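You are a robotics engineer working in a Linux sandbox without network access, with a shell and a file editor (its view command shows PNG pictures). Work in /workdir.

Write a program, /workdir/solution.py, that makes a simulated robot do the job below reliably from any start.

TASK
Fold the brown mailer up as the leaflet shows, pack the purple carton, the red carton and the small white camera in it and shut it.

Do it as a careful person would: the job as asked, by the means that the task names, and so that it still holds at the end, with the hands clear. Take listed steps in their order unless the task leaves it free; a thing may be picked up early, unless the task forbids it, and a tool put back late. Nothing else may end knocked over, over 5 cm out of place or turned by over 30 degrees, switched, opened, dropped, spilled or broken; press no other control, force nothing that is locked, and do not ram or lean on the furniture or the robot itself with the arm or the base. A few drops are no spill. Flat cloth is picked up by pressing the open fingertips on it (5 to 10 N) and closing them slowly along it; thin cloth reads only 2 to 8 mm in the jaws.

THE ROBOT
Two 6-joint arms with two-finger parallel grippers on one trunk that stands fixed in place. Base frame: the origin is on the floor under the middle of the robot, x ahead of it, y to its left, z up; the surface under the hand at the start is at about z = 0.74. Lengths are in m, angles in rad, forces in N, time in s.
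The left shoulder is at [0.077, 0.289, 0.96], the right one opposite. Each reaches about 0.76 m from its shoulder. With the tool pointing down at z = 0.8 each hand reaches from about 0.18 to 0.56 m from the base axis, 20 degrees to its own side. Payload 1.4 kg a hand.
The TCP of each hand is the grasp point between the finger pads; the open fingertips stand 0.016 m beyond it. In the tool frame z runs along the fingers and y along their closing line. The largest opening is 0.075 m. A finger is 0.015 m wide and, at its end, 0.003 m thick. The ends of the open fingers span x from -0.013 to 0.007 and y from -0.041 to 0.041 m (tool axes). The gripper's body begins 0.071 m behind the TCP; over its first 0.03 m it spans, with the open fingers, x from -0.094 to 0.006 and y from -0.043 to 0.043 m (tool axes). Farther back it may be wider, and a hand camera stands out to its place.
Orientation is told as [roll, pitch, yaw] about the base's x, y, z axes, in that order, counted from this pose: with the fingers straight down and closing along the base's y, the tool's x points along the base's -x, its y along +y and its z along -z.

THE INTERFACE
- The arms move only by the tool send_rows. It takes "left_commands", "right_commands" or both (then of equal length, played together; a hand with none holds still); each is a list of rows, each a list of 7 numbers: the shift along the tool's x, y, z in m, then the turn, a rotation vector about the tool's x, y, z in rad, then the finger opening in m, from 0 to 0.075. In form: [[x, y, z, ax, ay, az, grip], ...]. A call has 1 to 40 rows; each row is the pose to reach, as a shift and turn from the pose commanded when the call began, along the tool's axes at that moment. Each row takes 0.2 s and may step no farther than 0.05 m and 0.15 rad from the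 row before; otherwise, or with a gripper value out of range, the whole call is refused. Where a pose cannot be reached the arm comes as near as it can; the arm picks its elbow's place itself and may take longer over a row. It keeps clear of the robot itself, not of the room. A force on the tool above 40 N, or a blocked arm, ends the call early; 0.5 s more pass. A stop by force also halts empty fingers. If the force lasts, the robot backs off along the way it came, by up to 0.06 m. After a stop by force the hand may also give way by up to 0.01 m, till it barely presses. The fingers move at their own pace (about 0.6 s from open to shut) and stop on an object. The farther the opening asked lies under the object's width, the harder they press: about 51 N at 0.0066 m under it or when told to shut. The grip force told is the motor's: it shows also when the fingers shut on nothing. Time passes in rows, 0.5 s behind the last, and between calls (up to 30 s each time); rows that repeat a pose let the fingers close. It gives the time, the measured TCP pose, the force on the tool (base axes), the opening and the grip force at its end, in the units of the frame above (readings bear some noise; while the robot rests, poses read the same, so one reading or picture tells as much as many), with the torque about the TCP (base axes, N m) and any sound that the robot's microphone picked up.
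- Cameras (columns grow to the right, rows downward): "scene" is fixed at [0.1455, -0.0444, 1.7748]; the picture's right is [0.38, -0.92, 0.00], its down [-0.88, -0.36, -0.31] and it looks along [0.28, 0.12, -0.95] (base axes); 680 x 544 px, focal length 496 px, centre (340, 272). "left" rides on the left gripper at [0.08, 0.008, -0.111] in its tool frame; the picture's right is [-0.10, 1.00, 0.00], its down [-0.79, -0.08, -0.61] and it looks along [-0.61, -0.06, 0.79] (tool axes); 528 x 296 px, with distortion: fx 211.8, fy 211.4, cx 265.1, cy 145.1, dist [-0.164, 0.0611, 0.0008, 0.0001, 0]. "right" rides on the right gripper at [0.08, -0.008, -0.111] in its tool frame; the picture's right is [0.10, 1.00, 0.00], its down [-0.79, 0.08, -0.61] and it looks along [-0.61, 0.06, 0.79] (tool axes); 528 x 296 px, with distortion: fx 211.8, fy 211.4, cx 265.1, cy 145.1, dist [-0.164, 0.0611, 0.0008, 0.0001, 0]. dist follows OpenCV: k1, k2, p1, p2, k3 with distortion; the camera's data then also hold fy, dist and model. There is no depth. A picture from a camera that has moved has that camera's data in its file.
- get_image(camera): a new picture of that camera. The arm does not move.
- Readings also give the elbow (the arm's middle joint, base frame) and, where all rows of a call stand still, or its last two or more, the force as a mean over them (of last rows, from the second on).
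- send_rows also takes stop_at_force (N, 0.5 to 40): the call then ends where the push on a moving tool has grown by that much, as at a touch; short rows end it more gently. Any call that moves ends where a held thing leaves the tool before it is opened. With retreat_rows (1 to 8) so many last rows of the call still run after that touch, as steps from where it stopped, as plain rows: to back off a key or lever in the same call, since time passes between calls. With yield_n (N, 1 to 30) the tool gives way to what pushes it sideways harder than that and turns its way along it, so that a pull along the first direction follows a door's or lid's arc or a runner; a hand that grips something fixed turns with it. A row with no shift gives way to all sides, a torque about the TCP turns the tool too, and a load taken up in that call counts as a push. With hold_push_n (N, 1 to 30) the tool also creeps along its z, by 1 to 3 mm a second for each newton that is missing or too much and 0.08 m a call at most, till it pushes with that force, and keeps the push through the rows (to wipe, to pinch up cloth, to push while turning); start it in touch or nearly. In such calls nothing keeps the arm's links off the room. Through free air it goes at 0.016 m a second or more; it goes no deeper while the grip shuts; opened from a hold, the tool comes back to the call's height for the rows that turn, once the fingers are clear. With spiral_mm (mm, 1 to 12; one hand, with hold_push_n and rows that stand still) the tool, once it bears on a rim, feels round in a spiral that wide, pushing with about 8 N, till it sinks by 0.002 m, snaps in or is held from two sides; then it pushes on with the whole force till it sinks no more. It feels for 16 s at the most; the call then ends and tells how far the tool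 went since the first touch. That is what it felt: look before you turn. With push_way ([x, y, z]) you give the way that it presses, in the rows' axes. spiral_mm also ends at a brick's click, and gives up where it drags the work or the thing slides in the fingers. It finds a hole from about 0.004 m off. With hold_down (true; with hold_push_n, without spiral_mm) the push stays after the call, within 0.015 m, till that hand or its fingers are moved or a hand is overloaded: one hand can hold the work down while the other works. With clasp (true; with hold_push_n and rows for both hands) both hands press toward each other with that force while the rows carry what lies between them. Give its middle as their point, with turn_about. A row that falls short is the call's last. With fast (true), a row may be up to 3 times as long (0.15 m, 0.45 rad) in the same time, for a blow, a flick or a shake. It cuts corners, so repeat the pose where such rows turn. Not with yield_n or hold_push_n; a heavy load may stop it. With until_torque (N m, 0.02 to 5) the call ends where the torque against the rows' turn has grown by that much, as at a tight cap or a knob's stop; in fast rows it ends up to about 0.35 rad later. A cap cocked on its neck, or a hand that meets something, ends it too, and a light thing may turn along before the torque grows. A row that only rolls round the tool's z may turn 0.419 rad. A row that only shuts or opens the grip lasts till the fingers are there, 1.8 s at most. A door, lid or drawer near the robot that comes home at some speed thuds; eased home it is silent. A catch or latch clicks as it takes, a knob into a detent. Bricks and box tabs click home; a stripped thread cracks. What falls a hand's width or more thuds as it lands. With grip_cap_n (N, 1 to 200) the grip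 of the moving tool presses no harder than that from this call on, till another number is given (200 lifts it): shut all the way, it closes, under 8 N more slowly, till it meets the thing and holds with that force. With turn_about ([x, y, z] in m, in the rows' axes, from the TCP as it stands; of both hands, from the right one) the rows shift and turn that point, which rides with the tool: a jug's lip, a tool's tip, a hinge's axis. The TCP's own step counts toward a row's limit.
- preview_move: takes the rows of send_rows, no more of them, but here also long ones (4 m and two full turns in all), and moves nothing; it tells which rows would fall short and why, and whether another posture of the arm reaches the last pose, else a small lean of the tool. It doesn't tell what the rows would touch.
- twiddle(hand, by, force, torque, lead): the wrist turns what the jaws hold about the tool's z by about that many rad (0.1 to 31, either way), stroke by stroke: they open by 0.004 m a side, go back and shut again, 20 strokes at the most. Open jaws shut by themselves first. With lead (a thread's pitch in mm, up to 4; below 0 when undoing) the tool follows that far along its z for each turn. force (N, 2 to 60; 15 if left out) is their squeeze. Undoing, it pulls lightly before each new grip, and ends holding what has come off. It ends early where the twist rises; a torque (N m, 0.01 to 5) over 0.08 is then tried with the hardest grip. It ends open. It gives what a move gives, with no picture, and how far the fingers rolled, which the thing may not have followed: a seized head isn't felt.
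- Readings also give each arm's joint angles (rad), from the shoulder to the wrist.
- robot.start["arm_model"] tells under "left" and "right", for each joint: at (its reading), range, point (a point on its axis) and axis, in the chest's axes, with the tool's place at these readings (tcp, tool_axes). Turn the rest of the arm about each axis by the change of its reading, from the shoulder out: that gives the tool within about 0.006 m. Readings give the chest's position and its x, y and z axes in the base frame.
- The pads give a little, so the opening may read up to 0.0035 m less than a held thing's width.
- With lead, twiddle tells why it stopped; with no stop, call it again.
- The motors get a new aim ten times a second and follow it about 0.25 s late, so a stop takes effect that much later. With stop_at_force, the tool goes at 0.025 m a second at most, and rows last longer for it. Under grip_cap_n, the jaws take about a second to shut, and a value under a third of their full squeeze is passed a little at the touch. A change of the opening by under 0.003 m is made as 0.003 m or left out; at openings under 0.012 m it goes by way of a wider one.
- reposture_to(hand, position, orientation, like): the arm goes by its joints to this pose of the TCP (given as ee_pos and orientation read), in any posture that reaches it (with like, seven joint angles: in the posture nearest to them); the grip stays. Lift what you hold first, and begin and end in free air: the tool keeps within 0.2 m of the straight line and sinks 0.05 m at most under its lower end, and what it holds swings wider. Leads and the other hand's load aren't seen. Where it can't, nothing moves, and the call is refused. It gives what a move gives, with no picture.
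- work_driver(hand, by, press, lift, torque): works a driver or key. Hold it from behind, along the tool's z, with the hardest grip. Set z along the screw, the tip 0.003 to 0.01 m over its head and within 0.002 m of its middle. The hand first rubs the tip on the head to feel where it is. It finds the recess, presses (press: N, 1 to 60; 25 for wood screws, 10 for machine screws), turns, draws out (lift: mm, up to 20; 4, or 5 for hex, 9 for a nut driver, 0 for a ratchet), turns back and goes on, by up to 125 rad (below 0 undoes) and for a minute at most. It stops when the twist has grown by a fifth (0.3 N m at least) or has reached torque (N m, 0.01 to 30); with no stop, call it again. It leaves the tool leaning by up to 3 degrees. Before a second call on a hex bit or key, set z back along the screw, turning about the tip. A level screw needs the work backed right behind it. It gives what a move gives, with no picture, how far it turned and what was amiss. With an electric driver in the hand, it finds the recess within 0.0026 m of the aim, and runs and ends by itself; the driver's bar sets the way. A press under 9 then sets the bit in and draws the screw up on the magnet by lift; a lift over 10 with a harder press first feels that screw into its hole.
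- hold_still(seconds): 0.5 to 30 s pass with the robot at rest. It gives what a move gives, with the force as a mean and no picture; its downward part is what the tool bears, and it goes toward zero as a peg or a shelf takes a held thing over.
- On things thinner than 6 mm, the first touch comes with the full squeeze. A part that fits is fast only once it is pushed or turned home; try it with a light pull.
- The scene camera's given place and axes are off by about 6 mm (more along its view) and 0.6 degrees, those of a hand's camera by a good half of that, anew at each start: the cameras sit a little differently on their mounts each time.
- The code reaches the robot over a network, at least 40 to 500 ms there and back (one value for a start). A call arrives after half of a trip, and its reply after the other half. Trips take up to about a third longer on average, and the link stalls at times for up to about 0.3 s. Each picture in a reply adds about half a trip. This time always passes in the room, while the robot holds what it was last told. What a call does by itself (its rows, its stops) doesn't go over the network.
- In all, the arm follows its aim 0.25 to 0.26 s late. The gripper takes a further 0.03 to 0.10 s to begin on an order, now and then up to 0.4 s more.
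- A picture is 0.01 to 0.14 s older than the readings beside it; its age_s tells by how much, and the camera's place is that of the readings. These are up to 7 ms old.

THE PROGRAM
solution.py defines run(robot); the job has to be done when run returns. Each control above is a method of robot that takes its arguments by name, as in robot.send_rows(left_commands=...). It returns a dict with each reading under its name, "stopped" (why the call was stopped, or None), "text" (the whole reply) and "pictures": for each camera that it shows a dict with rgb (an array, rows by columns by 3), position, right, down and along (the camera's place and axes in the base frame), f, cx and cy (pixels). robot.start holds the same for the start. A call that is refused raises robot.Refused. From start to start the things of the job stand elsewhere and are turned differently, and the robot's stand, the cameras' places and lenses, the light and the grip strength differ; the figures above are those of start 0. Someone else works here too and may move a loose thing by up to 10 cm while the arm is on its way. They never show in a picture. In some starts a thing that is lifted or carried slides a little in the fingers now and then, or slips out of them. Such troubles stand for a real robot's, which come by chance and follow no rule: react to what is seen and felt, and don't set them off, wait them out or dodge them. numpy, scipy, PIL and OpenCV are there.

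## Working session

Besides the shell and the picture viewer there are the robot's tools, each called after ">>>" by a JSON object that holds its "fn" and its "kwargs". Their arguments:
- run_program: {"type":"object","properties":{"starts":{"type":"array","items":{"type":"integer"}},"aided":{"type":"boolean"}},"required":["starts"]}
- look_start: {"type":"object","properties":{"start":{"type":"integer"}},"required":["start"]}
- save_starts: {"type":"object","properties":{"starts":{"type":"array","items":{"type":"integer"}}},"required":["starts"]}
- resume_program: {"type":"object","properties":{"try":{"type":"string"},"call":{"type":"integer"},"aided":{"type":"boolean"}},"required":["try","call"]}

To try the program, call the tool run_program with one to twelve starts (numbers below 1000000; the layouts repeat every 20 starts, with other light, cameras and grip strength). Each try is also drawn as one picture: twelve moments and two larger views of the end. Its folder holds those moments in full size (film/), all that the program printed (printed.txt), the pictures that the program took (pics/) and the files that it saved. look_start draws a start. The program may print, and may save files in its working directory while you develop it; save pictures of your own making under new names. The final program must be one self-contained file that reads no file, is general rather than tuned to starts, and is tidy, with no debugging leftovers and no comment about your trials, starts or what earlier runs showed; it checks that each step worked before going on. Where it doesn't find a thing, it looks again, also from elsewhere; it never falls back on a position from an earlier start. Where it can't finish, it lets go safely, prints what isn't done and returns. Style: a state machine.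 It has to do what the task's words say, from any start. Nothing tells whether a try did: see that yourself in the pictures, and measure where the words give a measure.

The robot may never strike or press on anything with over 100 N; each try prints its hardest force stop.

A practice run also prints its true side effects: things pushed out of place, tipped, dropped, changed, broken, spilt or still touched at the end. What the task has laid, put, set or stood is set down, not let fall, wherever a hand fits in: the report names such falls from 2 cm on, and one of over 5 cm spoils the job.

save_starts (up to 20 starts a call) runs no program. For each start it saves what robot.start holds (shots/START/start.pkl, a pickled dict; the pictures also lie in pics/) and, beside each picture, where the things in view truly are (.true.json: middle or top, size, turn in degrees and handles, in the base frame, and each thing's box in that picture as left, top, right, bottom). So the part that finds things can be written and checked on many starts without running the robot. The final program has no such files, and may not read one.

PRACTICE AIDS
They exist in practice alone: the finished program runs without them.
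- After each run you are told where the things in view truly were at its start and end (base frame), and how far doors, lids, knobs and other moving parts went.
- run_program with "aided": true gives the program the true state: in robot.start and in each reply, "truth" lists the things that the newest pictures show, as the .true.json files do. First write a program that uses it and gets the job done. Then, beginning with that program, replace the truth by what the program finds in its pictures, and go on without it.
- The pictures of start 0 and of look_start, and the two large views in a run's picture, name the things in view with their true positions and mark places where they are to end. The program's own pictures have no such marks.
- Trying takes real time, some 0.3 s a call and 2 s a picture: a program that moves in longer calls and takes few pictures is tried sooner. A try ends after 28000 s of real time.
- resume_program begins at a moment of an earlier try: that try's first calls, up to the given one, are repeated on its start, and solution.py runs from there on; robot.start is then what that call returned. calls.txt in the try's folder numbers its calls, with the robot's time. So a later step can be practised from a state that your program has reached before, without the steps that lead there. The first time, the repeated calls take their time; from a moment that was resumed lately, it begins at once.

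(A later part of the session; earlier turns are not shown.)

```bash
cd /workdir && cat src/d_calib.py src/e_cell.py
```

```text
# ---------------------------------------------------------------- pictures

class View:
    """A picture with the place of its camera."""

    def __init__(self, picture, hand=None):
        self.rgb, self.hand = picture["rgb"], hand
        self.focal = np.array([picture["f"], picture.get("fy", picture["f"])])
        self.centre = np.array([picture["cx"], picture["cy"]])
        self.dist = np.array(picture.get("dist", np.zeros(5)))
        u, _, v = np.linalg.svd(np.array([picture["right"], picture["down"], picture["along"]]).T)
        self.given = pose(picture["position"], u @ v)
        if hand:
            self.joints, self.width = hand.joints + hand.bend(hand.joints, hand.heading), hand.width
            self.seat = inverse(hand.chain.forward(hand.joints)) @ self.given
        self.place = self.expected()
        logs = np.log(cv2.GaussianBlur(self.rgb.astype(np.float32), (0, 0), 0.8) + 4)
        self.light = logs.mean(axis=2)
        self.warmth = logs @ np.float32([1, -1.5, 0.5])     # higher on card than on the table, in light and shade
        self.yellow = logs[..., 0] - logs[..., 2]
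        self.free = ~self.own_gripper()

    def expected(self):
        if not self.hand:
            return self.given
        return self.hand.chain.forward(self.joints + self.hand.offset) @ self.seat @ nudge(self.hand.mount)

    def project(self, points, place=None):
        local = carry(inverse(self.place if place is None else place), points)
        depth = np.maximum(local[..., 2], 1e-3)
        x, y = local[..., 0] / depth, local[..., 1] / depth
        k1, k2, p1, p2, _ = self.dist
        r2 = np.minimum(x * x + y * y, 9.0)
        scale = 1 + k1 * r2 + k2 * r2 * r2
        flat = np.stack([x * scale + 2 * p1 * x * y + p2 * (r2 + 2 * x * x),
                         y * scale + p1 * (r2 + 2 * y * y) + 2 * p2 * x * y], axis=-1)
        return np.clip(flat * self.focal + self.centre, -5000, 5000)

    def shows(self, pixels):
        """Which of these pixels are in the picture and not on the camera's own gripper."""
        seen = np.all((pixels > 6) & (pixels < np.array(self.free.shape[::-1]) - 6), axis=-1)
        seen[seen] = self.free[pixels[seen, 1].astype(int), pixels[seen, 0].astype(int)]
        return seen

    def own_gripper(self):
        """Mask of the pixels that the camera's own gripper covers."""
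        mask = np.zeros(self.rgb.shape[:2], np.uint8)
        if self.hand:
            for sign in (1, -1):
                finger = np.array([(7, 0, 16), (7, 3, 16), (-8, 0, 16), (7, 0, -70), (7, 27, -60), (-94, 0, -60),
                                   (-94, 25, -60), (7, 27, -75)]) * MM
                pixels = self.project((finger + [0, self.width / 2, 0]) * [1, sign, 1], self.seat @ nudge(self.hand.mount))
                cv2.fillConvexPoly(mask, cv2.convexHull(pixels.astype(np.int32)), 1)
            mask[222:, 130:400] = 1
            mask = cv2.dilate(mask, np.ones((17, 17), np.uint8))
        return mask > 0


def sample(image, pixels):
    return map_coordinates(image, [pixels[..., 1], pixels[..., 0]], order=1, mode="nearest")


def blank_rim():
    """Points along the rim of the flat blank, and their outward directions."""
    outlines = [(outline / MM).astype(np.float32) for *_, outline in PANELS.values()]
    points, normals = [], []
    for outline in outlines:
        for a, b in zip(outline, np.roll(outline, -1, axis=0)):
            count = max(1, int(np.linalg.norm(b - a) / 4))
            normal = unit([b[1] - a[1], a[0] - b[0]])
            for point in a + (b - a) * ((np.arange(count) + 0.5) / count)[:, None]:
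                if all(cv2.pointPolygonTest(other, tuple(point + normal * out), False) < 0
                       for other in outlines for out in (2, 5, 8)):
                    points.append([*point, CARD])
                    normals.append([*normal, 0])
    return np.array(points) * MM, np.array(normals)


RIM, RIM_OUT = blank_rim()
STEP_KERNEL = np.r_[np.linspace(0.4, 1, 8), 0, -np.linspace(1, 0.4, 8)] / 5.6


def find_steps(image, pixels, normals, radius, highest):
    """Offset along each normal, and height, of the best downward step in an image."""
    along = np.arange(-radius - 4, radius + 4.01, 0.5)
    tangents = normals[:, ::-1] * [-1, 1]
    profile = 0
    for aside in (-2, 0, 2):
        line = (pixels + aside * tangents)[:, None] + normals[:, None] * along[:, None]
        profile = profile + sample(image, line) / 3
    steps = np.lib.stride_tricks.sliding_window_view(profile, len(STEP_KERNEL), axis=1) @ STEP_KERNEL
    steps[steps > highest] = 0
    along = along[8:-8]
    best = (steps * np.exp(-(along / radius) ** 2 / 2)).argmax(axis=1)
    height = steps[np.arange(len(best)), best]
    weight = np.maximum(steps - 0.7 * height[:, None], 0) * (np.abs(along - along[best][:, None]) < 2.1)
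    return (weight * along).sum(axis=1) / (weight.sum(axis=1) + 1e-9), height


def search_blank(view):
    """Rough pose of the flat blank as this picture has it, and the share of its rim that shows there."""
    cell, reach = 0.004, 4
    xs, ys = np.arange(-0.1, 0.95, cell), np.arange(-0.6, 0.7, cell)
    pixels = view.project(grid(xs, ys)).astype(np.float32)
    warmth = cv2.GaussianBlur(cv2.remap(view.warmth, pixels[..., 0], pixels[..., 1], cv2.INTER_LINEAR), (0, 0), 1)
    seen = view.shows(pixels)
    steps = []
    for angle in np.arange(16) * np.pi / 8:
        shift = np.round(np.array([np.cos(angle), np.sin(angle)]) * reach).astype(int)
        step = np.roll(warmth, shift, (0, 1)) - np.roll(warmth, -shift, (0, 1))
        valid = np.roll(seen, shift, (0, 1)) & np.roll(seen, -shift, (0, 1))
        steps.append(np.where(valid, np.where(step < 0.17, np.clip(step / 0.06, -0.5, 1), 0) - 0.2, 0).astype(np.float32))
    rows, columns = slice(65, 175), slice(90, 230)      # where the mailer's middle may lie
    best = (-1, None)
    for yaw in np.radians(np.arange(-45, 46, 3)):
        cells = np.round(RIM[::2] @ rot_z(yaw).T / cell).astype(int)
        ways = np.round((np.arctan2(RIM_OUT[::2, 1], RIM_OUT[::2, 0]) + yaw) * 8 / np.pi).astype(int) % 16
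        score = sum(steps[way][rows.start + i:rows.stop + i, columns.start + j:columns.stop + j]
                    for (i, j, _), way in zip(cells, ways)) / len(cells)
        i, j = np.unravel_index(score.argmax(), score.shape)
        if score[i, j] > best[0]:
            best = (score[i, j], on_table(xs[rows][i], ys[columns][j], yaw))
    return best[::-1]


def fit_to_blank(view, blank):
    """The camera's place in the frame of the flat blank, how sure that is, and the number of rim points that agree."""
    start = inverse(blank) @ view.place
    change = np.zeros(6)
    for radius in (14, 14, 10, 7, 5, 4, 3, 3):
        place = start @ nudge(change)
        pixels = view.project(RIM, place)
        tangents = view.project(RIM + np.cross(RIM_OUT, [0, 0, MM]), place) - pixels
        normals = tangents[:, ::-1] * [1, -1] / (np.linalg.norm(tangents, axis=1)[:, None] + 1e-9)
        normals *= np.sign(((view.project(RIM + RIM_OUT * MM, place) - pixels) * normals).sum(axis=1))[:, None]
        seen = view.shows(pixels)
        offsets, heights = find_steps(view.warmth, pixels, normals, radius, 0.16)
        seen &= heights > 0.03
        slopes = np.stack([((view.project(RIM, start @ nudge(change + d * 1e-4)) - pixels) * normals).sum(axis=1) / 1e-4
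                           for d in np.eye(6)], axis=1)
        prior = np.diag(1 / np.repeat([0.01, 0.05], 3) ** 2) * radius ** 2 / 4
        weights = seen * 1.0
        for _ in range(6):
            knowledge = slopes.T @ (weights[:, None] * slopes)
            step = np.linalg.solve(knowledge + prior, slopes.T @ (weights * offsets) - prior @ change)
            misses = offsets - slopes @ step
            weights = seen / (1 + (4 * misses / radius) ** 2)
        change += step
    spread = np.linalg.inv(knowledge / 9 + prior * 0.01)
    return start @ nudge(change), spread, int((seen & (np.abs(misses) < 1)).sum())


FINGERTIP = np.array([6, 0.7, 16]) * MM       # the corner that stands highest in the hand's picture


def find_fingertips(views):
    """Pixels of the two fingertips, which stay dark in all of a hand's pictures."""
    view = views[0]
    bright = np.max([cv2.GaussianBlur(v.rgb[..., 0].astype(np.float32), (0, 0), 0.6) for v in views], axis=0)
    found = []
    for sign in (1, -1):
        point = (FINGERTIP + [0, view.width / 2, 0]) * [1, sign, 1]
        left, top = np.round(view.project(point, view.seat)).astype(int) - 20
        patch = cv2.resize(bright[top:top + 52, left:left + 40], None, fx=4, fy=4, interpolation=cv2.INTER_CUBIC)
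        dark = np.percentile(patch[-40:], 15)
        rows = np.percentile(patch[:80], 30)
        _, labels = cv2.connectedComponents((patch < 0.55 * dark + 0.45 * rows).astype(np.uint8))
        counts = np.bincount(labels[-8:].ravel(), minlength=2)
        ys, xs = np.nonzero(labels == 1 + counts[1:].argmax())
        if len(ys) > 500 and ys.min() > 4:
            apex = np.array([xs[ys < ys.min() + 6].mean(), ys.min()])
            found.append((point, (apex + 0.5) / 4 - 0.5 + [left, top]))
    return found


def blank_in(sighting):
    """The pose of the flat blank that a sighting gives."""
    view, place, _ = sighting
    seen = view.expected() @ inverse(place)
    return on_table(*seen[:2, 3], rotvec(seen[:3, :3])[2])


def apart(a, b):
    """How far the rim of the mailer moves, in mm, between two poses of it."""
    step = gap(a, b)
    return (np.linalg.norm(step[:3]) + 0.15 * np.linalg.norm(step[3:])) / MM


def calibrate(hands, sightings, blank):
    """Fit joint offsets, camera mounts and the blank's pose to the sightings of the blank. Returns that pose."""
    tips = {hand: find_fingertips([view for view, *_ in sightings if view.hand is hand]) for hand in hands}
    seats = {view.hand: view for view, *_ in sightings}
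    weights = [np.linalg.inv(np.linalg.cholesky(spread + np.diag(np.repeat([0.001, 0.002], 3) ** 2)))
               for _, _, spread in sightings]
    usual = np.r_[[0.1, 0.1, 0.3], np.tile(np.repeat([0.03, 0.03, 0.003, 0.006], 3), len(hands))]

    def apply(values):
        for hand, part in zip(hands, values[3:].reshape(-1, 12)):
            hand.offset, hand.mount = part[:6], part[6:]
        return blank @ nudge([values[0], values[1], 0, 0, 0, values[2]])

    def misses(scaled):
        base = apply(scaled * usual)
        result = [scaled]
        result += [weight @ gap(view.expected(), base @ place) for (view, place, _), weight in zip(sightings, weights)]
        result += [(pixel - seats[hand].project(point, seats[hand].seat @ nudge(hand.mount))) / 0.7
                   for hand in hands for point, pixel in tips[hand]]
        return np.concatenate(result)

    return apply(least_squares(misses, np.zeros(len(usual)), loss="soft_l1", f_scale=2, ftol=1e-4).x * usual)


def grid(xs, ys, height=0.0):
    return np.stack([*np.meshgrid(xs, ys, indexing="ij"), np.full((len(xs), len(ys)), TABLE + height)], axis=-1)


def usual(view, image, points):
    """The median of an image over those of the points that the view shows."""
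    pixels = view.project(points)
    return np.median(sample(image, pixels[view.shows(pixels)]))


def free_beside(view, blank):
    """How far the table is free from the middle of the flat blank towards the side of the view's hand."""
    aside = np.arange(0.255, 0.37, 0.002)
    ground = grid(np.arange(0.31, 0.39, 0.004), blank[1, 3] + view.hand.sign * aside, 0.02)
    pixels = view.project(ground)
    seen = view.shows(pixels) & (np.abs(carry(inverse(blank), ground)[..., 1]) > 0.255)
    warmer = seen * (sample(view.warmth, pixels) - usual(view, view.warmth, carry(blank, RIM + 0.012 * RIM_OUT)))
    taken = warmer > max(0.05, 0.4 * np.percentile(warmer, 97))
    share = np.convolve(taken.sum(axis=0) / np.maximum(seen.sum(axis=0), 5), np.ones(5) / 5, "same")
    return aside[share > 0.5].min(initial=aside[-1])


def choose_place(view, blank, lane):
    """Where to work: in the middle of the lane and within good reach, with the lid clear of anything white behind it."""
    cell = 0.002
    xs, ys = np.arange(0.45, 0.78, cell), blank[1, 3] + np.arange(-0.1, 0.25, cell)
    pixels = view.project(grid(xs, ys))
    card = usual(view, view.yellow, carry(blank, RIM - 0.01 * RIM_OUT))
    white = view.shows(pixels) & (sample(view.yellow, pixels) < card - 0.25) & (ys > blank[1, 3] + 0.06)
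    blocked = np.maximum.accumulate(cv2.morphologyEx(white.astype(np.uint8), cv2.MORPH_OPEN, np.ones((7, 7))), axis=0)
    room = np.minimum(cv2.distanceTransform(1 - blocked, cv2.DIST_L2, 3) * cell / MM, 99)

    def place(nearer, aside, yaw):
        return on_table((385 - 1.5 * yaw - nearer) * MM, lane + aside * MM, yaw * DEG)

    def cost(option):
        rim = carry(place(*option), RIM[RIM[:, 0] > 0.15])
        clear = sample(room, (rim[:, 1::-1] - [ys[0], xs[0]]) / cell).min()
        return np.abs(option) @ (0.2, 0.2, 0.5) + 4 * max(0, 8 - clear)

    return place(*min(product((0, 7, 14), range(0, -17, -4), range(0, -17, -1)), key=cost))


# ---------------------------------------------------------------- the work place

def tool_axes(sign, ahead, inward, yaw, pitch=0):
    """Fingers turned by yaw about the vertical, tilted to point ahead and inward, then pitched on; mirrored if sign is -1."""
    return rot([0, -pitch * DEG, 0]) @ rot(np.array([-sign * inward, -ahead, 0]) * DEG) @ rot_z(sign * yaw * DEG) @ DOWN


class Way(NamedTuple):
    """A way point, told for the left side in mm, degrees and N."""

    tip: Sequence                   # the middle between the fingertips, or the end of one finger's pad
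    angles: Sequence                # ahead, inward, yaw and, if given, pitch
    opening: float = 0
    finger: int = 0                 # 1 or -1: which finger the tip is
    push: Sequence = (0, 0, 0)
    grip: float = None              # the opening asked for, where the jaws are to squeeze
    twist: Sequence = (0, 0, 0)     # torque about the tip, in N mm

    def up(self, height):
        return self._replace(tip=np.add(self.tip, (0, 0, height)))

    def back(self, length):
        return self._replace(tip=self.tip - tool_axes(1, *self.angles)[:, 2] * length)

    def within(self, frame, sign):
        """Tool pose, opening and wrench in the base frame."""
        axes = tool_axes(sign, *self.angles)
        lever = axes @ [0, sign * self.finger * self.opening / 2, 16] * MM
        point, force, twist = np.array([self.tip, self.push, self.twist], float) * [1, sign, 1]
        wrench = np.array([force, np.cross(lever, force) + sign * twist * MM]) @ frame[:3, :3].T
        return frame @ pose(point * MM - lever, axes), (self.opening if self.grip is None else self.grip) * MM, wrench.ravel()


def stance(frame, sign, *way):
    return Way(*way).within(frame, sign)


ROOM = on_table(0, 0, 0)
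LOOK = Way((-55, 150, 135), (4, 12, 0), 75)
OVERVIEWS = [Way((330, 130, 200), (0, 0, 0), 75), Way((400, 150, 200), (15, 5, 0), 75), Way((300, 220, 200), (0, 10, -30), 75)]
SURVEY = [Way(tip, angles, 75) for tip, angles in [
    ((-20, 130, 150), (0, 0, 0)), ((40, 130, 65), (0, 20, -70)), ((40, 120, 75), (0, 42, -70)),
    ((0, 130, 70), (11, 4, 40)), ((-40, 110, 90), (13, 15, -20))]] + [LOOK]


class Cell:
    """The robot, the mailer and what is known of them."""

    def __init__(self, robot):
        self.arms = Arms(robot)
        self.left, self.right = self.arms.hands["left"], self.arms.hands["right"]
        self.both = (self.left, self.right)
        self.box = None
        self.angles = {}

    def sight(self):
        """Each hand's sighting of the flat blank, if it has one: its view, the camera's place over the blank and how sure that is."""
        sightings = []
        for hand in self.both:
            view = self.arms.look(hand.side)
            place, spread, count = fit_to_blank(view, self.box) if self.box is not None else (None, None, 0)
            if count < 150:
                anew = fit_to_blank(view, search_blank(view)[0])
                place, spread, count = anew if anew[2] > 1.1 * count else (place, spread, count)
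            self.log('sight', hand.side, count)
            if count > 90:
                sightings.append((view, place, spread))
        return sightings

    def log(self, *words):
        pass

    def go(self, ways, speed=0.2, frame=None, **options):
        """Move hands along way points: tuples of stance()'s arguments, each told for the hand's own side."""
        frame = self.box if frame is None else frame
        frames = frame if isinstance(frame, dict) else dict.fromkeys(ways, frame)
        paths = {hand: [stance(frames[hand], hand.sign, *point) for point in points] for hand, points in ways.items()}
        return self.arms.move(paths, speed, **options)

    def reaches(self, hand, way):
        return hand.reaches(way.within(self.box, hand.sign)[0])

    def note(self, tag):
        pass
```

```bash
cd /workdir && cat src/f_steps.py
```

```text
# ---------------------------------------------------------------- folding

GRIP, LIGHT = 12, 5
PRESS = 22      # N with which one hand holds the mailer down
AHEAD, OUT, UP = np.eye(3)


def resistance(angle, length):
    """Torque in N mm that folds a crease of this length, in mm, to an angle."""
    return 1.4 * length * min(angle + 10, 0.44 * angle + 24) * DEG


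def on_panel(name, point, **angles):
    """Where a point of the flat blank is once it is folded, in mm."""
    frames = panel_frames(np.eye(4), {key.replace("_", " "): angle for key, angle in angles.items()})
    return carry(frames[name], np.array([*point, CARD / 2]) * MM) / MM


class Flap:
    """A flap that lies on the table, told for the left side; crease is the point of it next to the working finger."""

    def __init__(self, crease, outward, reach, length, aside):
        self.crease, self.outward = np.array([*crease, 0.0]), outward
        self.reach, self.length, self.aside = reach, length, aside
        self.finger = 1 if outward[1] else -1

    def along(self, angle):
        return self.outward * np.cos(angle * DEG) + UP * np.sin(angle * DEG)

    def onward(self, angle):
        return self.along(angle + 90)

    def spot(self, angle, radius, crease=None):
        """A point on the flap's outer face."""
        crease = self.crease + UP * CARD / 2 if crease is None else crease
        return crease + self.along(angle) * radius - self.onward(angle) * CARD / 2

    def tilt(self, lead, share=0):
        """The tool's angles with a pad facing the flap; lead tilts the fingertip towards the crease."""
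        aside = np.interp(share, (0, 1), self.aside)
        return (aside, lead, 0) if self.finger > 0 else (lead, aside, -90)

    def contact(self, angle, radius, force, crease=None):
        """Way point that bears on the flap: the pad under its edge at first, later the fingertip on its face."""
        share = min(1, angle / 100)
        lead = 10 + 18 * share
        under = self.spot(angle, self.reach, crease) - UP * min(16, 0.013 * self.reach * angle)
        tip = under + np.clip((angle - 45) / 40, 0, 1) * (self.spot(angle, radius, crease) - under)
        slope = min(90 - angle, lead + 22)
        push = self.along(180 - slope) * force / np.sin((slope + angle) * DEG)
        return Way(tip + 2 * UP, self.tilt(lead, min(1, 1.5 * share)), 60 - 38 * share, self.finger, push)


FRONT_WALL = Flap((-61.5, 55), -AHEAD, 70.5, 200, (12, 30))
BACK_EAR = Flap((90, 99.7), OUT, 56.3, 66, (20, 20))

# The inner fingertip's way while it rolls a side: u, v, z, ahead, lead, opening, inward and downward push.
# It starts close to the top crease, which would otherwise stay straight.
ROLL = np.array([
    (-10, 215, 75, 22, 33, 0, 0.5, -0.5), (-10, 193, 101, 22, 33, 0, 1, -0.3), (-10, 159, 113, 22, 36, 0, 1.3, 0),
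    (-10, 125, 106, 22, 38, 12, 1.4, 0), (-10, 103, 91.5, 22, 38, 24, 2, 0.5), (-10, 96.4, 88.6, 22, 38, 24, 5, 4),
    (-10, 91, 85, 22, 38, 24, 6, 6), (-10, 86, 78.5, 22, 38, 24, 5, 9), (-8, 57, 77, 22, 16, 50, 2, 4),
    (-4, 57, 60, 25, 14, 50, 1.5, 4), (2, 60, 44, 29, 10, 46, 1.5, 2), (12, 72, 32, 35, 5, 33, 1.5, 0.5), (24, 89.8, 27, 42, 1, 15, 1.5, 0)])


class Folder(Cell):
    def pin(self, hand, u, v, angles):
        """Hold the mailer's bottom down with the closed fingers."""
        self.go({hand: [((u, v + 40, 120), angles), ((u, v, 60), angles), ((u, v, 14), angles)]})
        self.press(hand, Way((u, v, 4), angles))

    def hover(self, hand, u=20, v=130, opening=0):
        return {hand: [((u, v, 130), (10, 15, 0), opening)]}

    def press(self, hand, way):
        self.go({hand: [way]}, 0.06)
        self.hold(hand, way._replace(push=-PRESS * UP))

    def hold(self, hand, way):
        self.pinned, self.pinned_at = (hand, way), self.box
        self.go({hand: [way]}, 0.06)

    def unpin(self, *then):
        hand, hold = self.pinned
        eased = hold._replace(push=(0, 0, 0))
        self.go({hand: [eased, eased.up(25), *then]}, frame=self.pinned_at)

    def work(self, hand, points, speed, brace=0.55, rigid=False, **options):
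        """Move one hand while the other, which holds the mailer, pushes back; with a rigid grip it also turns back."""
        holder, hold = self.pinned
        counter = []
        for point in (Way(*point) for point in points):
            push = brace * np.multiply(point.push, (-1, 1, 0))
            twist = rigid * np.cross(np.multiply(point.tip, (1, -1, 1)) - hold.tip, push) * UP
            counter.append(hold._replace(push=hold.push + push, twist=hold.twist + twist))
        return self.go({hand: points, holder: counter}, speed, {hand: self.box, holder: self.pinned_at}, **options)

    def where(self, hand, finger=0):
        """Where a fingertip is on the mailer, told for the left side in mm."""
        return carry(inverse(self.box) @ hand.pose, [0, hand.sign * finger * hand.width / 2, 0.016]) / MM * [1, hand.sign, 1]

    def towing(self):
        """Where both hands' fingertips stand to draw the mailer over the table."""
        return Way((np.clip(440 - self.box[0, 3] / MM, -30, 50), 62, 4), (0, 28, 0))

    def slide(self, targets):
        """Draw the mailer over the table through these poses."""
        touch = self.towing()._replace(push=-7 * UP)
        self.go({hand: [self.towing().up(12)] for hand in self.both})
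        self.go({hand: [self.towing(), touch] for hand in self.both}, 0.06)

        def fingertips():
            return np.array([carry(hand.pose, [0, 0, 0.016]) for hand in self.both])

        held = carry(inverse(self.box), fingertips())
        for target in np.repeat(targets, 3, axis=0):
            misses = carry(target, held) - fingertips()
            if np.linalg.norm(misses[:, :2], axis=1).max() < 0.004:
                continue
            drags = [3.2 * miss / max(np.linalg.norm(miss), 0.008) @ target[:3, :3] * (1, hand.sign, 0)
                     for hand, miss in zip(self.both, misses)]
            for frame in (self.box, target):
                self.go({hand: [touch._replace(push=touch.push + drag)] for hand, drag in zip(self.both, drags)}, 0.08, frame)
            (left, right), (from_left, from_right) = fingertips(), held
            yaw = np.arctan2(*(left - right)[1::-1]) - np.arctan2(*(from_left - from_right)[1::-1])
            self.box = on_table(*((left + right) / 2 - rot_z(yaw) @ held.mean(axis=0))[:2], yaw)
        eased = [Way(self.where(hand), touch.angles) for hand in self.both]
        self.go({hand: [way._replace(push=touch.push), way, way.up(60)] for hand, way in zip(self.both, eased)}, 0.12)

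    def shove(self, hand, u, start, end):
        """Push what lies on the table outward with the closed fingers."""
        for ahead in range(22, 50, 4):
            begin = Way((u, start, 9), (ahead, 0, 0))
            above = begin._replace(tip=(u - 30, start + 15, 75))
            if all(self.reaches(hand, way) for way in (above, begin.up(35))):
                break
        self.go({hand: [above, begin.up(35)]})
        self.go({hand: [begin, begin._replace(tip=(u, end, 9), push=1.5 * OUT), begin._replace(tip=(u, end - 8, 11))]}, 0.06)
        self.go({hand: [above]})

    def side_flap(self, hand):
        """The inner wall of a flat side, worked on far enough ahead to keep the hand's camera off the robot's shelf."""
        x = carry(self.box, (0, 0.255 * hand.sign, 0))[0] / MM
        return Flap((np.clip(372 - x, -10, 25), 181.5), OUT, 68.5, 116, (12, 22))

    def abut(self, hand, flap, span, force):
        """Slide a pad over the table up to a flat flap's edge."""
        edge = flap.spot(0, flap.reach) + 2.5 * UP
        landing = Way(edge + 9 * flap.outward, flap.tilt(7), span, flap.finger)
        self.go({hand: [landing.up(40), landing.up(10)]})
        self.work(hand, [landing, landing._replace(push=-3 * UP)], 0.06)
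        abutting = landing._replace(tip=edge, push=-3 * UP - force * flap.outward)
        self.work(hand, [abutting], 0.03)
        self.trace(hand, ['edge'], abutting, 0)
        return landing, abutting

    def flick(self, hand, flap):
        """Raise a small flat flap by the friction of a pad on its edge."""
        landing, abutting = self.abut(hand, flap, 50, 5)
        lifted = abutting._replace(tip=flap.spot(34, flap.reach) + 2 * UP, push=-4 * flap.along(24))
        self.work(hand, [lifted], 0.2)
        self.trace(hand, ['lifted'], lifted, 0)
        self.go({hand: [landing.up(36)]})

    def prise(self, hand, flap):
        """Raise a flat flap: one finger stands at its crease, the other grips its edge and is rocked up."""
        span, shut = 75, 50
        pivot = flap.spot(0, flap.reach + 7 - span) + (CARD + 1.5) * UP

        def rocked(lead, press=0, grip=None):
            return Way(pivot, flap.tilt(lead), span if grip is None else span - 6, -flap.finger, -press * UP, grip)

        outside = Way(flap.spot(0, flap.reach + 7) + 2 * UP, flap.tilt(7), span, flap.finger)
        self.go({hand: [outside.up(40), outside.up(10)]})
        self.go({hand: [outside, outside._replace(push=-12 * UP)]}, 0.06)
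        table = self.where(hand, flap.finger)[2]
        self.go({hand: [outside.up(4), rocked(-3).up(3), rocked(-3), rocked(-3, 18)]}, 0.06)
        touch = (self.where(hand, -flap.finger)[2] - table) / span / DEG + 0.4
        held = 0
        for _ in range(4):
            self.go({hand: [rocked(touch, 18)]}, 0.03)
            self.go({hand: [rocked(touch, 18)._replace(grip=shut)] + [rocked(touch - 1, 18)._replace(grip=shut)]}, grip_cap_n=12)
            width = hand.width / MM
            print('touch %.1f' % touch, self.tip(hand, flap.finger), self.tip(hand, -flap.finger), width, self.news())
            if width < shut + 3:
                touch += 1.2
                self.go({hand: [rocked(-6)._replace(grip=shut).up(3), rocked(-6).up(5), rocked(-3), rocked(-3, 18)]})
                continue
            rock = -22 - 7 * held
            self.go({hand: [rocked(rock, 18, shut)]})
            held += hand.width / MM > shut + 3
            print('  rocked', self.tip(hand, flap.finger), self.tip(hand, -flap.finger), hand.width, self.news())
            free = [rocked(rock, 0, shut).up(1), rocked(rock).up(5), rocked(-8).up(6)]
            if held == 2:
                break
            pivot = pivot - flap.outward * np.clip(flap.reach - 1.5 - width, -3, 6)
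            self.go({hand: free + [rocked(-4).up(3)]})
            self.go({hand: [rocked(-3), rocked(-3, 18)]}, 0.06)
        self.go({hand: [rocked(-29, 0, shut).up(1), rocked(-29).up(6), rocked(-20).up(16), rocked(0).up(45)]})
        return held > 0

    def get_under(self, hand, flap):
        outside = Way(flap.spot(0, flap.reach + 9), flap.tilt(9), 60, flap.finger)
        self.go({hand: [outside.up(45), outside.up(12)]})
        self.go({hand: [outside.up(2)]}, 0.04)

    def drive(self, hand, way, steps, speed=0.08, **options):
        """Follow way(step, extra force), which gives a way point and its direction; the extra force makes up for lag."""
        extra = 0
        for first in range(0, len(steps), 2):
            points, directions = zip(*(way(step, extra) for step in steps[first:first + 2]))
            self.work(hand, points, speed, **options)
            lag = (points[-1].tip - self.where(hand, points[-1].finger)) @ directions[-1]
            extra = np.clip(extra + 0.15 * np.clip(lag, -10, 15), -2, 5)
            self.trace(hand, steps[first:first + 2], points[-1], extra)
        return lag

    def turn_over(self, hand, flap, last, force):
        """Fold a raised flap over to an angle, from which it springs back to about a right angle."""
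        radius = flap.reach - 14

        def way(angle, extra):
            return flap.contact(angle, radius, resistance(angle, flap.length) / (radius + 4) + extra), flap.onward(angle)

        self.get_under(hand, flap)
        self.drive(hand, way, np.linspace(12, last, round(last / 28) * 2))
        self.work(hand, [flap.contact(last, radius, force)], 0.08, rest=12)
        self.note("over*")
        clear = flap.contact(70, radius, 0)
        self.work(hand, [flap.contact(angle, radius, 0) for angle in np.linspace(last, 70, 5)[1:]]
                  + [clear._replace(tip=clear.tip + 8 * flap.outward + 40 * UP)], 0.14)

    def fold_front_ear(self, hand, last):
        """Pinch a front ear from above and turn it right round, so that it springs back to about a right angle."""
        first, wall = self.angles.get(hand.side + " front ear", 0), self.angles["front"]

        def hold(angle, opening, wall):
            return Way(on_panel("left front ear", (-110, 139), front=wall, left_front_ear=angle), (6, 0, min(most, 90 - angle)), opening)

        for most in (64, 58, 52, 46, 40):
            if all(self.reaches(hand, hold(first, 0, wall).up(height)) for height in (0, 60)):
                break
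        astride = hold(first, 36 + (64 - most) / 2, wall)
        self.go({hand: [astride.up(60), astride]})
        gripped = max(first, 84 - most)
        self.work(hand, [hold(gripped, 0, wall + 3)], 0.05, grip_cap_n=20, rest=1)
        self.trace(hand, ['grip'], hold(gripped, 0, wall + 3), 0)
        self.work(hand, [hold(angle, 0, 85) for angle in np.linspace(gripped, last, 8)[1:]], 0.2, rest=10)
        self.note("ear*")
        self.work(hand, [hold(angle, 0, 85) for angle in (130, 100)] + [hold(88, 24, 85), hold(88, 24, 85).up(55)], 0.2)

    def raise_back_wall(self, hand):
        """Pull the back wall up by its ear, and stay there to hold it. The ear ends turned out, clear of the front one."""

        def hold(angle, extra=0.0, opening=0):
            splay = np.interp(angle, (50, 88), (0, 15))
            point = on_panel("left back ear", (114, 143), back=angle, left_back_ear=90 - splay)
            onward = np.cross(point - (61.5, point[1], CARD / 2), OUT)
            force = (resistance(angle, 200) + 100) / np.linalg.norm(onward) * (angle > 0) + extra
            slip = np.clip(angle - 45, 0, 50) / 50 * np.array([4, 0, -8])      # the ear pivots above the fingertips
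            ahead = np.interp(angle, (0, 90), (10, 34))
            angles = (ahead * np.cos(splay * DEG), ahead * np.sin(splay * DEG), -splay)
            return Way(point + slip, angles, opening, 0, force * unit(onward)), unit(onward)

        self.go({hand: [hold(0, 0, 36)[0].up(70), hold(0, 0, 36)[0].up(2)]})
        self.work(hand, [hold(0)[0].up(2)], 0.1, grip_cap_n=GRIP, rest=1)
        self.trace(hand, ['gripped'], hold(0)[0], 0)
        self.drive(hand, hold, (8, 20, 35, 50, 65, 78, 88, 96))
        held = hold(96)[0]._replace(push=(1, 0, -12))
        self.work(hand, [held], 0.1, 0, rest=3)
        self.trace(hand, ['pressed'], held, 0)
        self.go({hand: [held]}, grip_cap_n=200, rest=1)
        return held

    def clamp_ears(self, hand):
        """Pinch both ears of one side at once and draw them down, which sets the front wall upright.

        Jaws that stand askew kink the front ear, so that a light grip takes hold of that one.
        """

        def at(u, z, push=0, opening=0, skew=5):
            return Way((u, 99.7 - (70 - u) * np.tan(skew * DEG), z), (22, 0, skew), opening, 0, (0.3 * push, 0, -push))

        across = at(-4, 28, opening=36)
        self.go({hand: [across.up(90), across.up(12)]})
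        self.go({hand: [across]}, 0.06)
        self.work(hand, [at(-4, 28)], 0.1, 0, grip_cap_n=LIGHT, rest=1)
        self.trace(hand, ['across'], across, 0)
        for way in (at(0, 20, 6), at(4, 12, 11), at(4, 9, 13)):
            self.work(hand, [way], 0.05, 0, rest=1)
            self.trace(hand, ['down'], way, 0)
        self.work(hand, [way], 0.05, 0, grip_cap_n=200, rest=1)
        self.trace(hand, ['hard'], way, 0)
        return at(2, 9, skew=3)._replace(push=(1.5, -1.5, -17))

    def leave_ear(self, hand, held):
        """Let go of the back ear, and turn it in again on the way out."""
        here = Way(self.where(hand), held.angles, 16)
        self.go({hand: [here, here._replace(tip=(24, 108, 54))]}, 0.1)
        self.go({hand: [((26, 82, 52), (30, 0, 10), 16, 0, (0, -1, 0))] * 2 + [((26, 96, 56), (30, 0, 0), 30), ((10, 98, 105), (30, 0, 0), 30)]}, 0.1)

    def lift_side(self, hand):
        """Raise a side flap by its edge till it stays up, and come round to its outer face."""
        flap = self.side_flap(hand)
        u = flap.crease[0]

        def lift(angle, extra):
            outer = np.interp(angle, (10, 25, 50, 105), (0, 6, 16, 60))
            crease = np.array([u, 103.5, CARD / 2]) + 71 * flap.along(outer) + 7 * flap.along(outer + (angle - outer) / 3)
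            return flap.contact(angle, 60, 0.5 + angle / 100 + extra, crease), flap.onward(angle)

        self.get_under(hand, flap)
        self.drive(hand, lift, np.linspace(12, 105, 8))
        self.work(hand, [lift(angle, -1)[0] for angle in (80, 55)] + [((u, 245, z), (22, 15, 0), 45, 1) for z in (80, 112)], 0.14, grip_cap_n=200)
        self.work(hand, [((u, 243, 112), (22, 22, 0), opening) for opening in (20, 0)] + [((u, 240, 72), (22, 30, 0), 0)], 0.14)

    def roll_side(self, hand):
        """Roll a raised side flap over the ears: the inner fingertip folds, the outer one backs the outer wall."""

        def way(step, extra=0.0):
            u, v, z, ahead, lead, opening, inward, down = (np.interp(step, range(len(ROLL)), column) for column in ROLL.T)
            push = -inward * OUT - down * UP
            return Way((u, v, z), (ahead, lead, 0), opening, -1, push + extra * unit(push)), unit(push)

        self.work(hand, [way(step)[0] for step in range(5)], 0.08)
        self.drive(hand, way, np.arange(4.5, len(ROLL) - 0.9, 0.5), 0.05)

    def lock_side(self, hand):
        """Press on a rolled side with the palm and ease its tabs over the slots till they drop in."""

        def pressing(force, opening, lead=0):
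            return Way((24, 104.8 - opening / 2, 22), (42, lead, 0), opening, 0, (0, 0, -force), twist=(0, -62 * force, 0))

        clicks = self.arms.clicks
        for force in (21, 25, 28):
            self.go({hand: [pressing(0, 15, 1), pressing(force, 15, 1)]}, 0.05, rest=4)
            self.trace(hand, ['pressed'], pressing(force, 15), 0)
            self.go({hand: [pressing(force, 12, lead) for lead in (0, -9, 1)]}, 0.011)
            self.trace(hand, ['swept'], pressing(force, 15), 0)
            self.go({hand: [pressing(30, 15, 2)]}, 0.02, rest=12)
            self.trace(hand, ['home'], pressing(force, 15), 0)
            if self.arms.clicks > clicks:
                return pressing(17, 10)._replace(grip=0)
        raise Trouble(f"the tabs of the {hand.side} side do not click in")

    def let_go(self, hand, angles):
        """Open the jaws that hold a wall and draw them out upward."""
        here = Way(self.where(hand), angles, 26)
        self.go({hand: [here._replace(opening=hand.width / MM, grip=0)]}, 0.1)
        self.go({hand: [here, here._replace(tip=(0, 98, 105), angles=(24, 0, 0))]}, 0.12, grip_cap_n=200)
```

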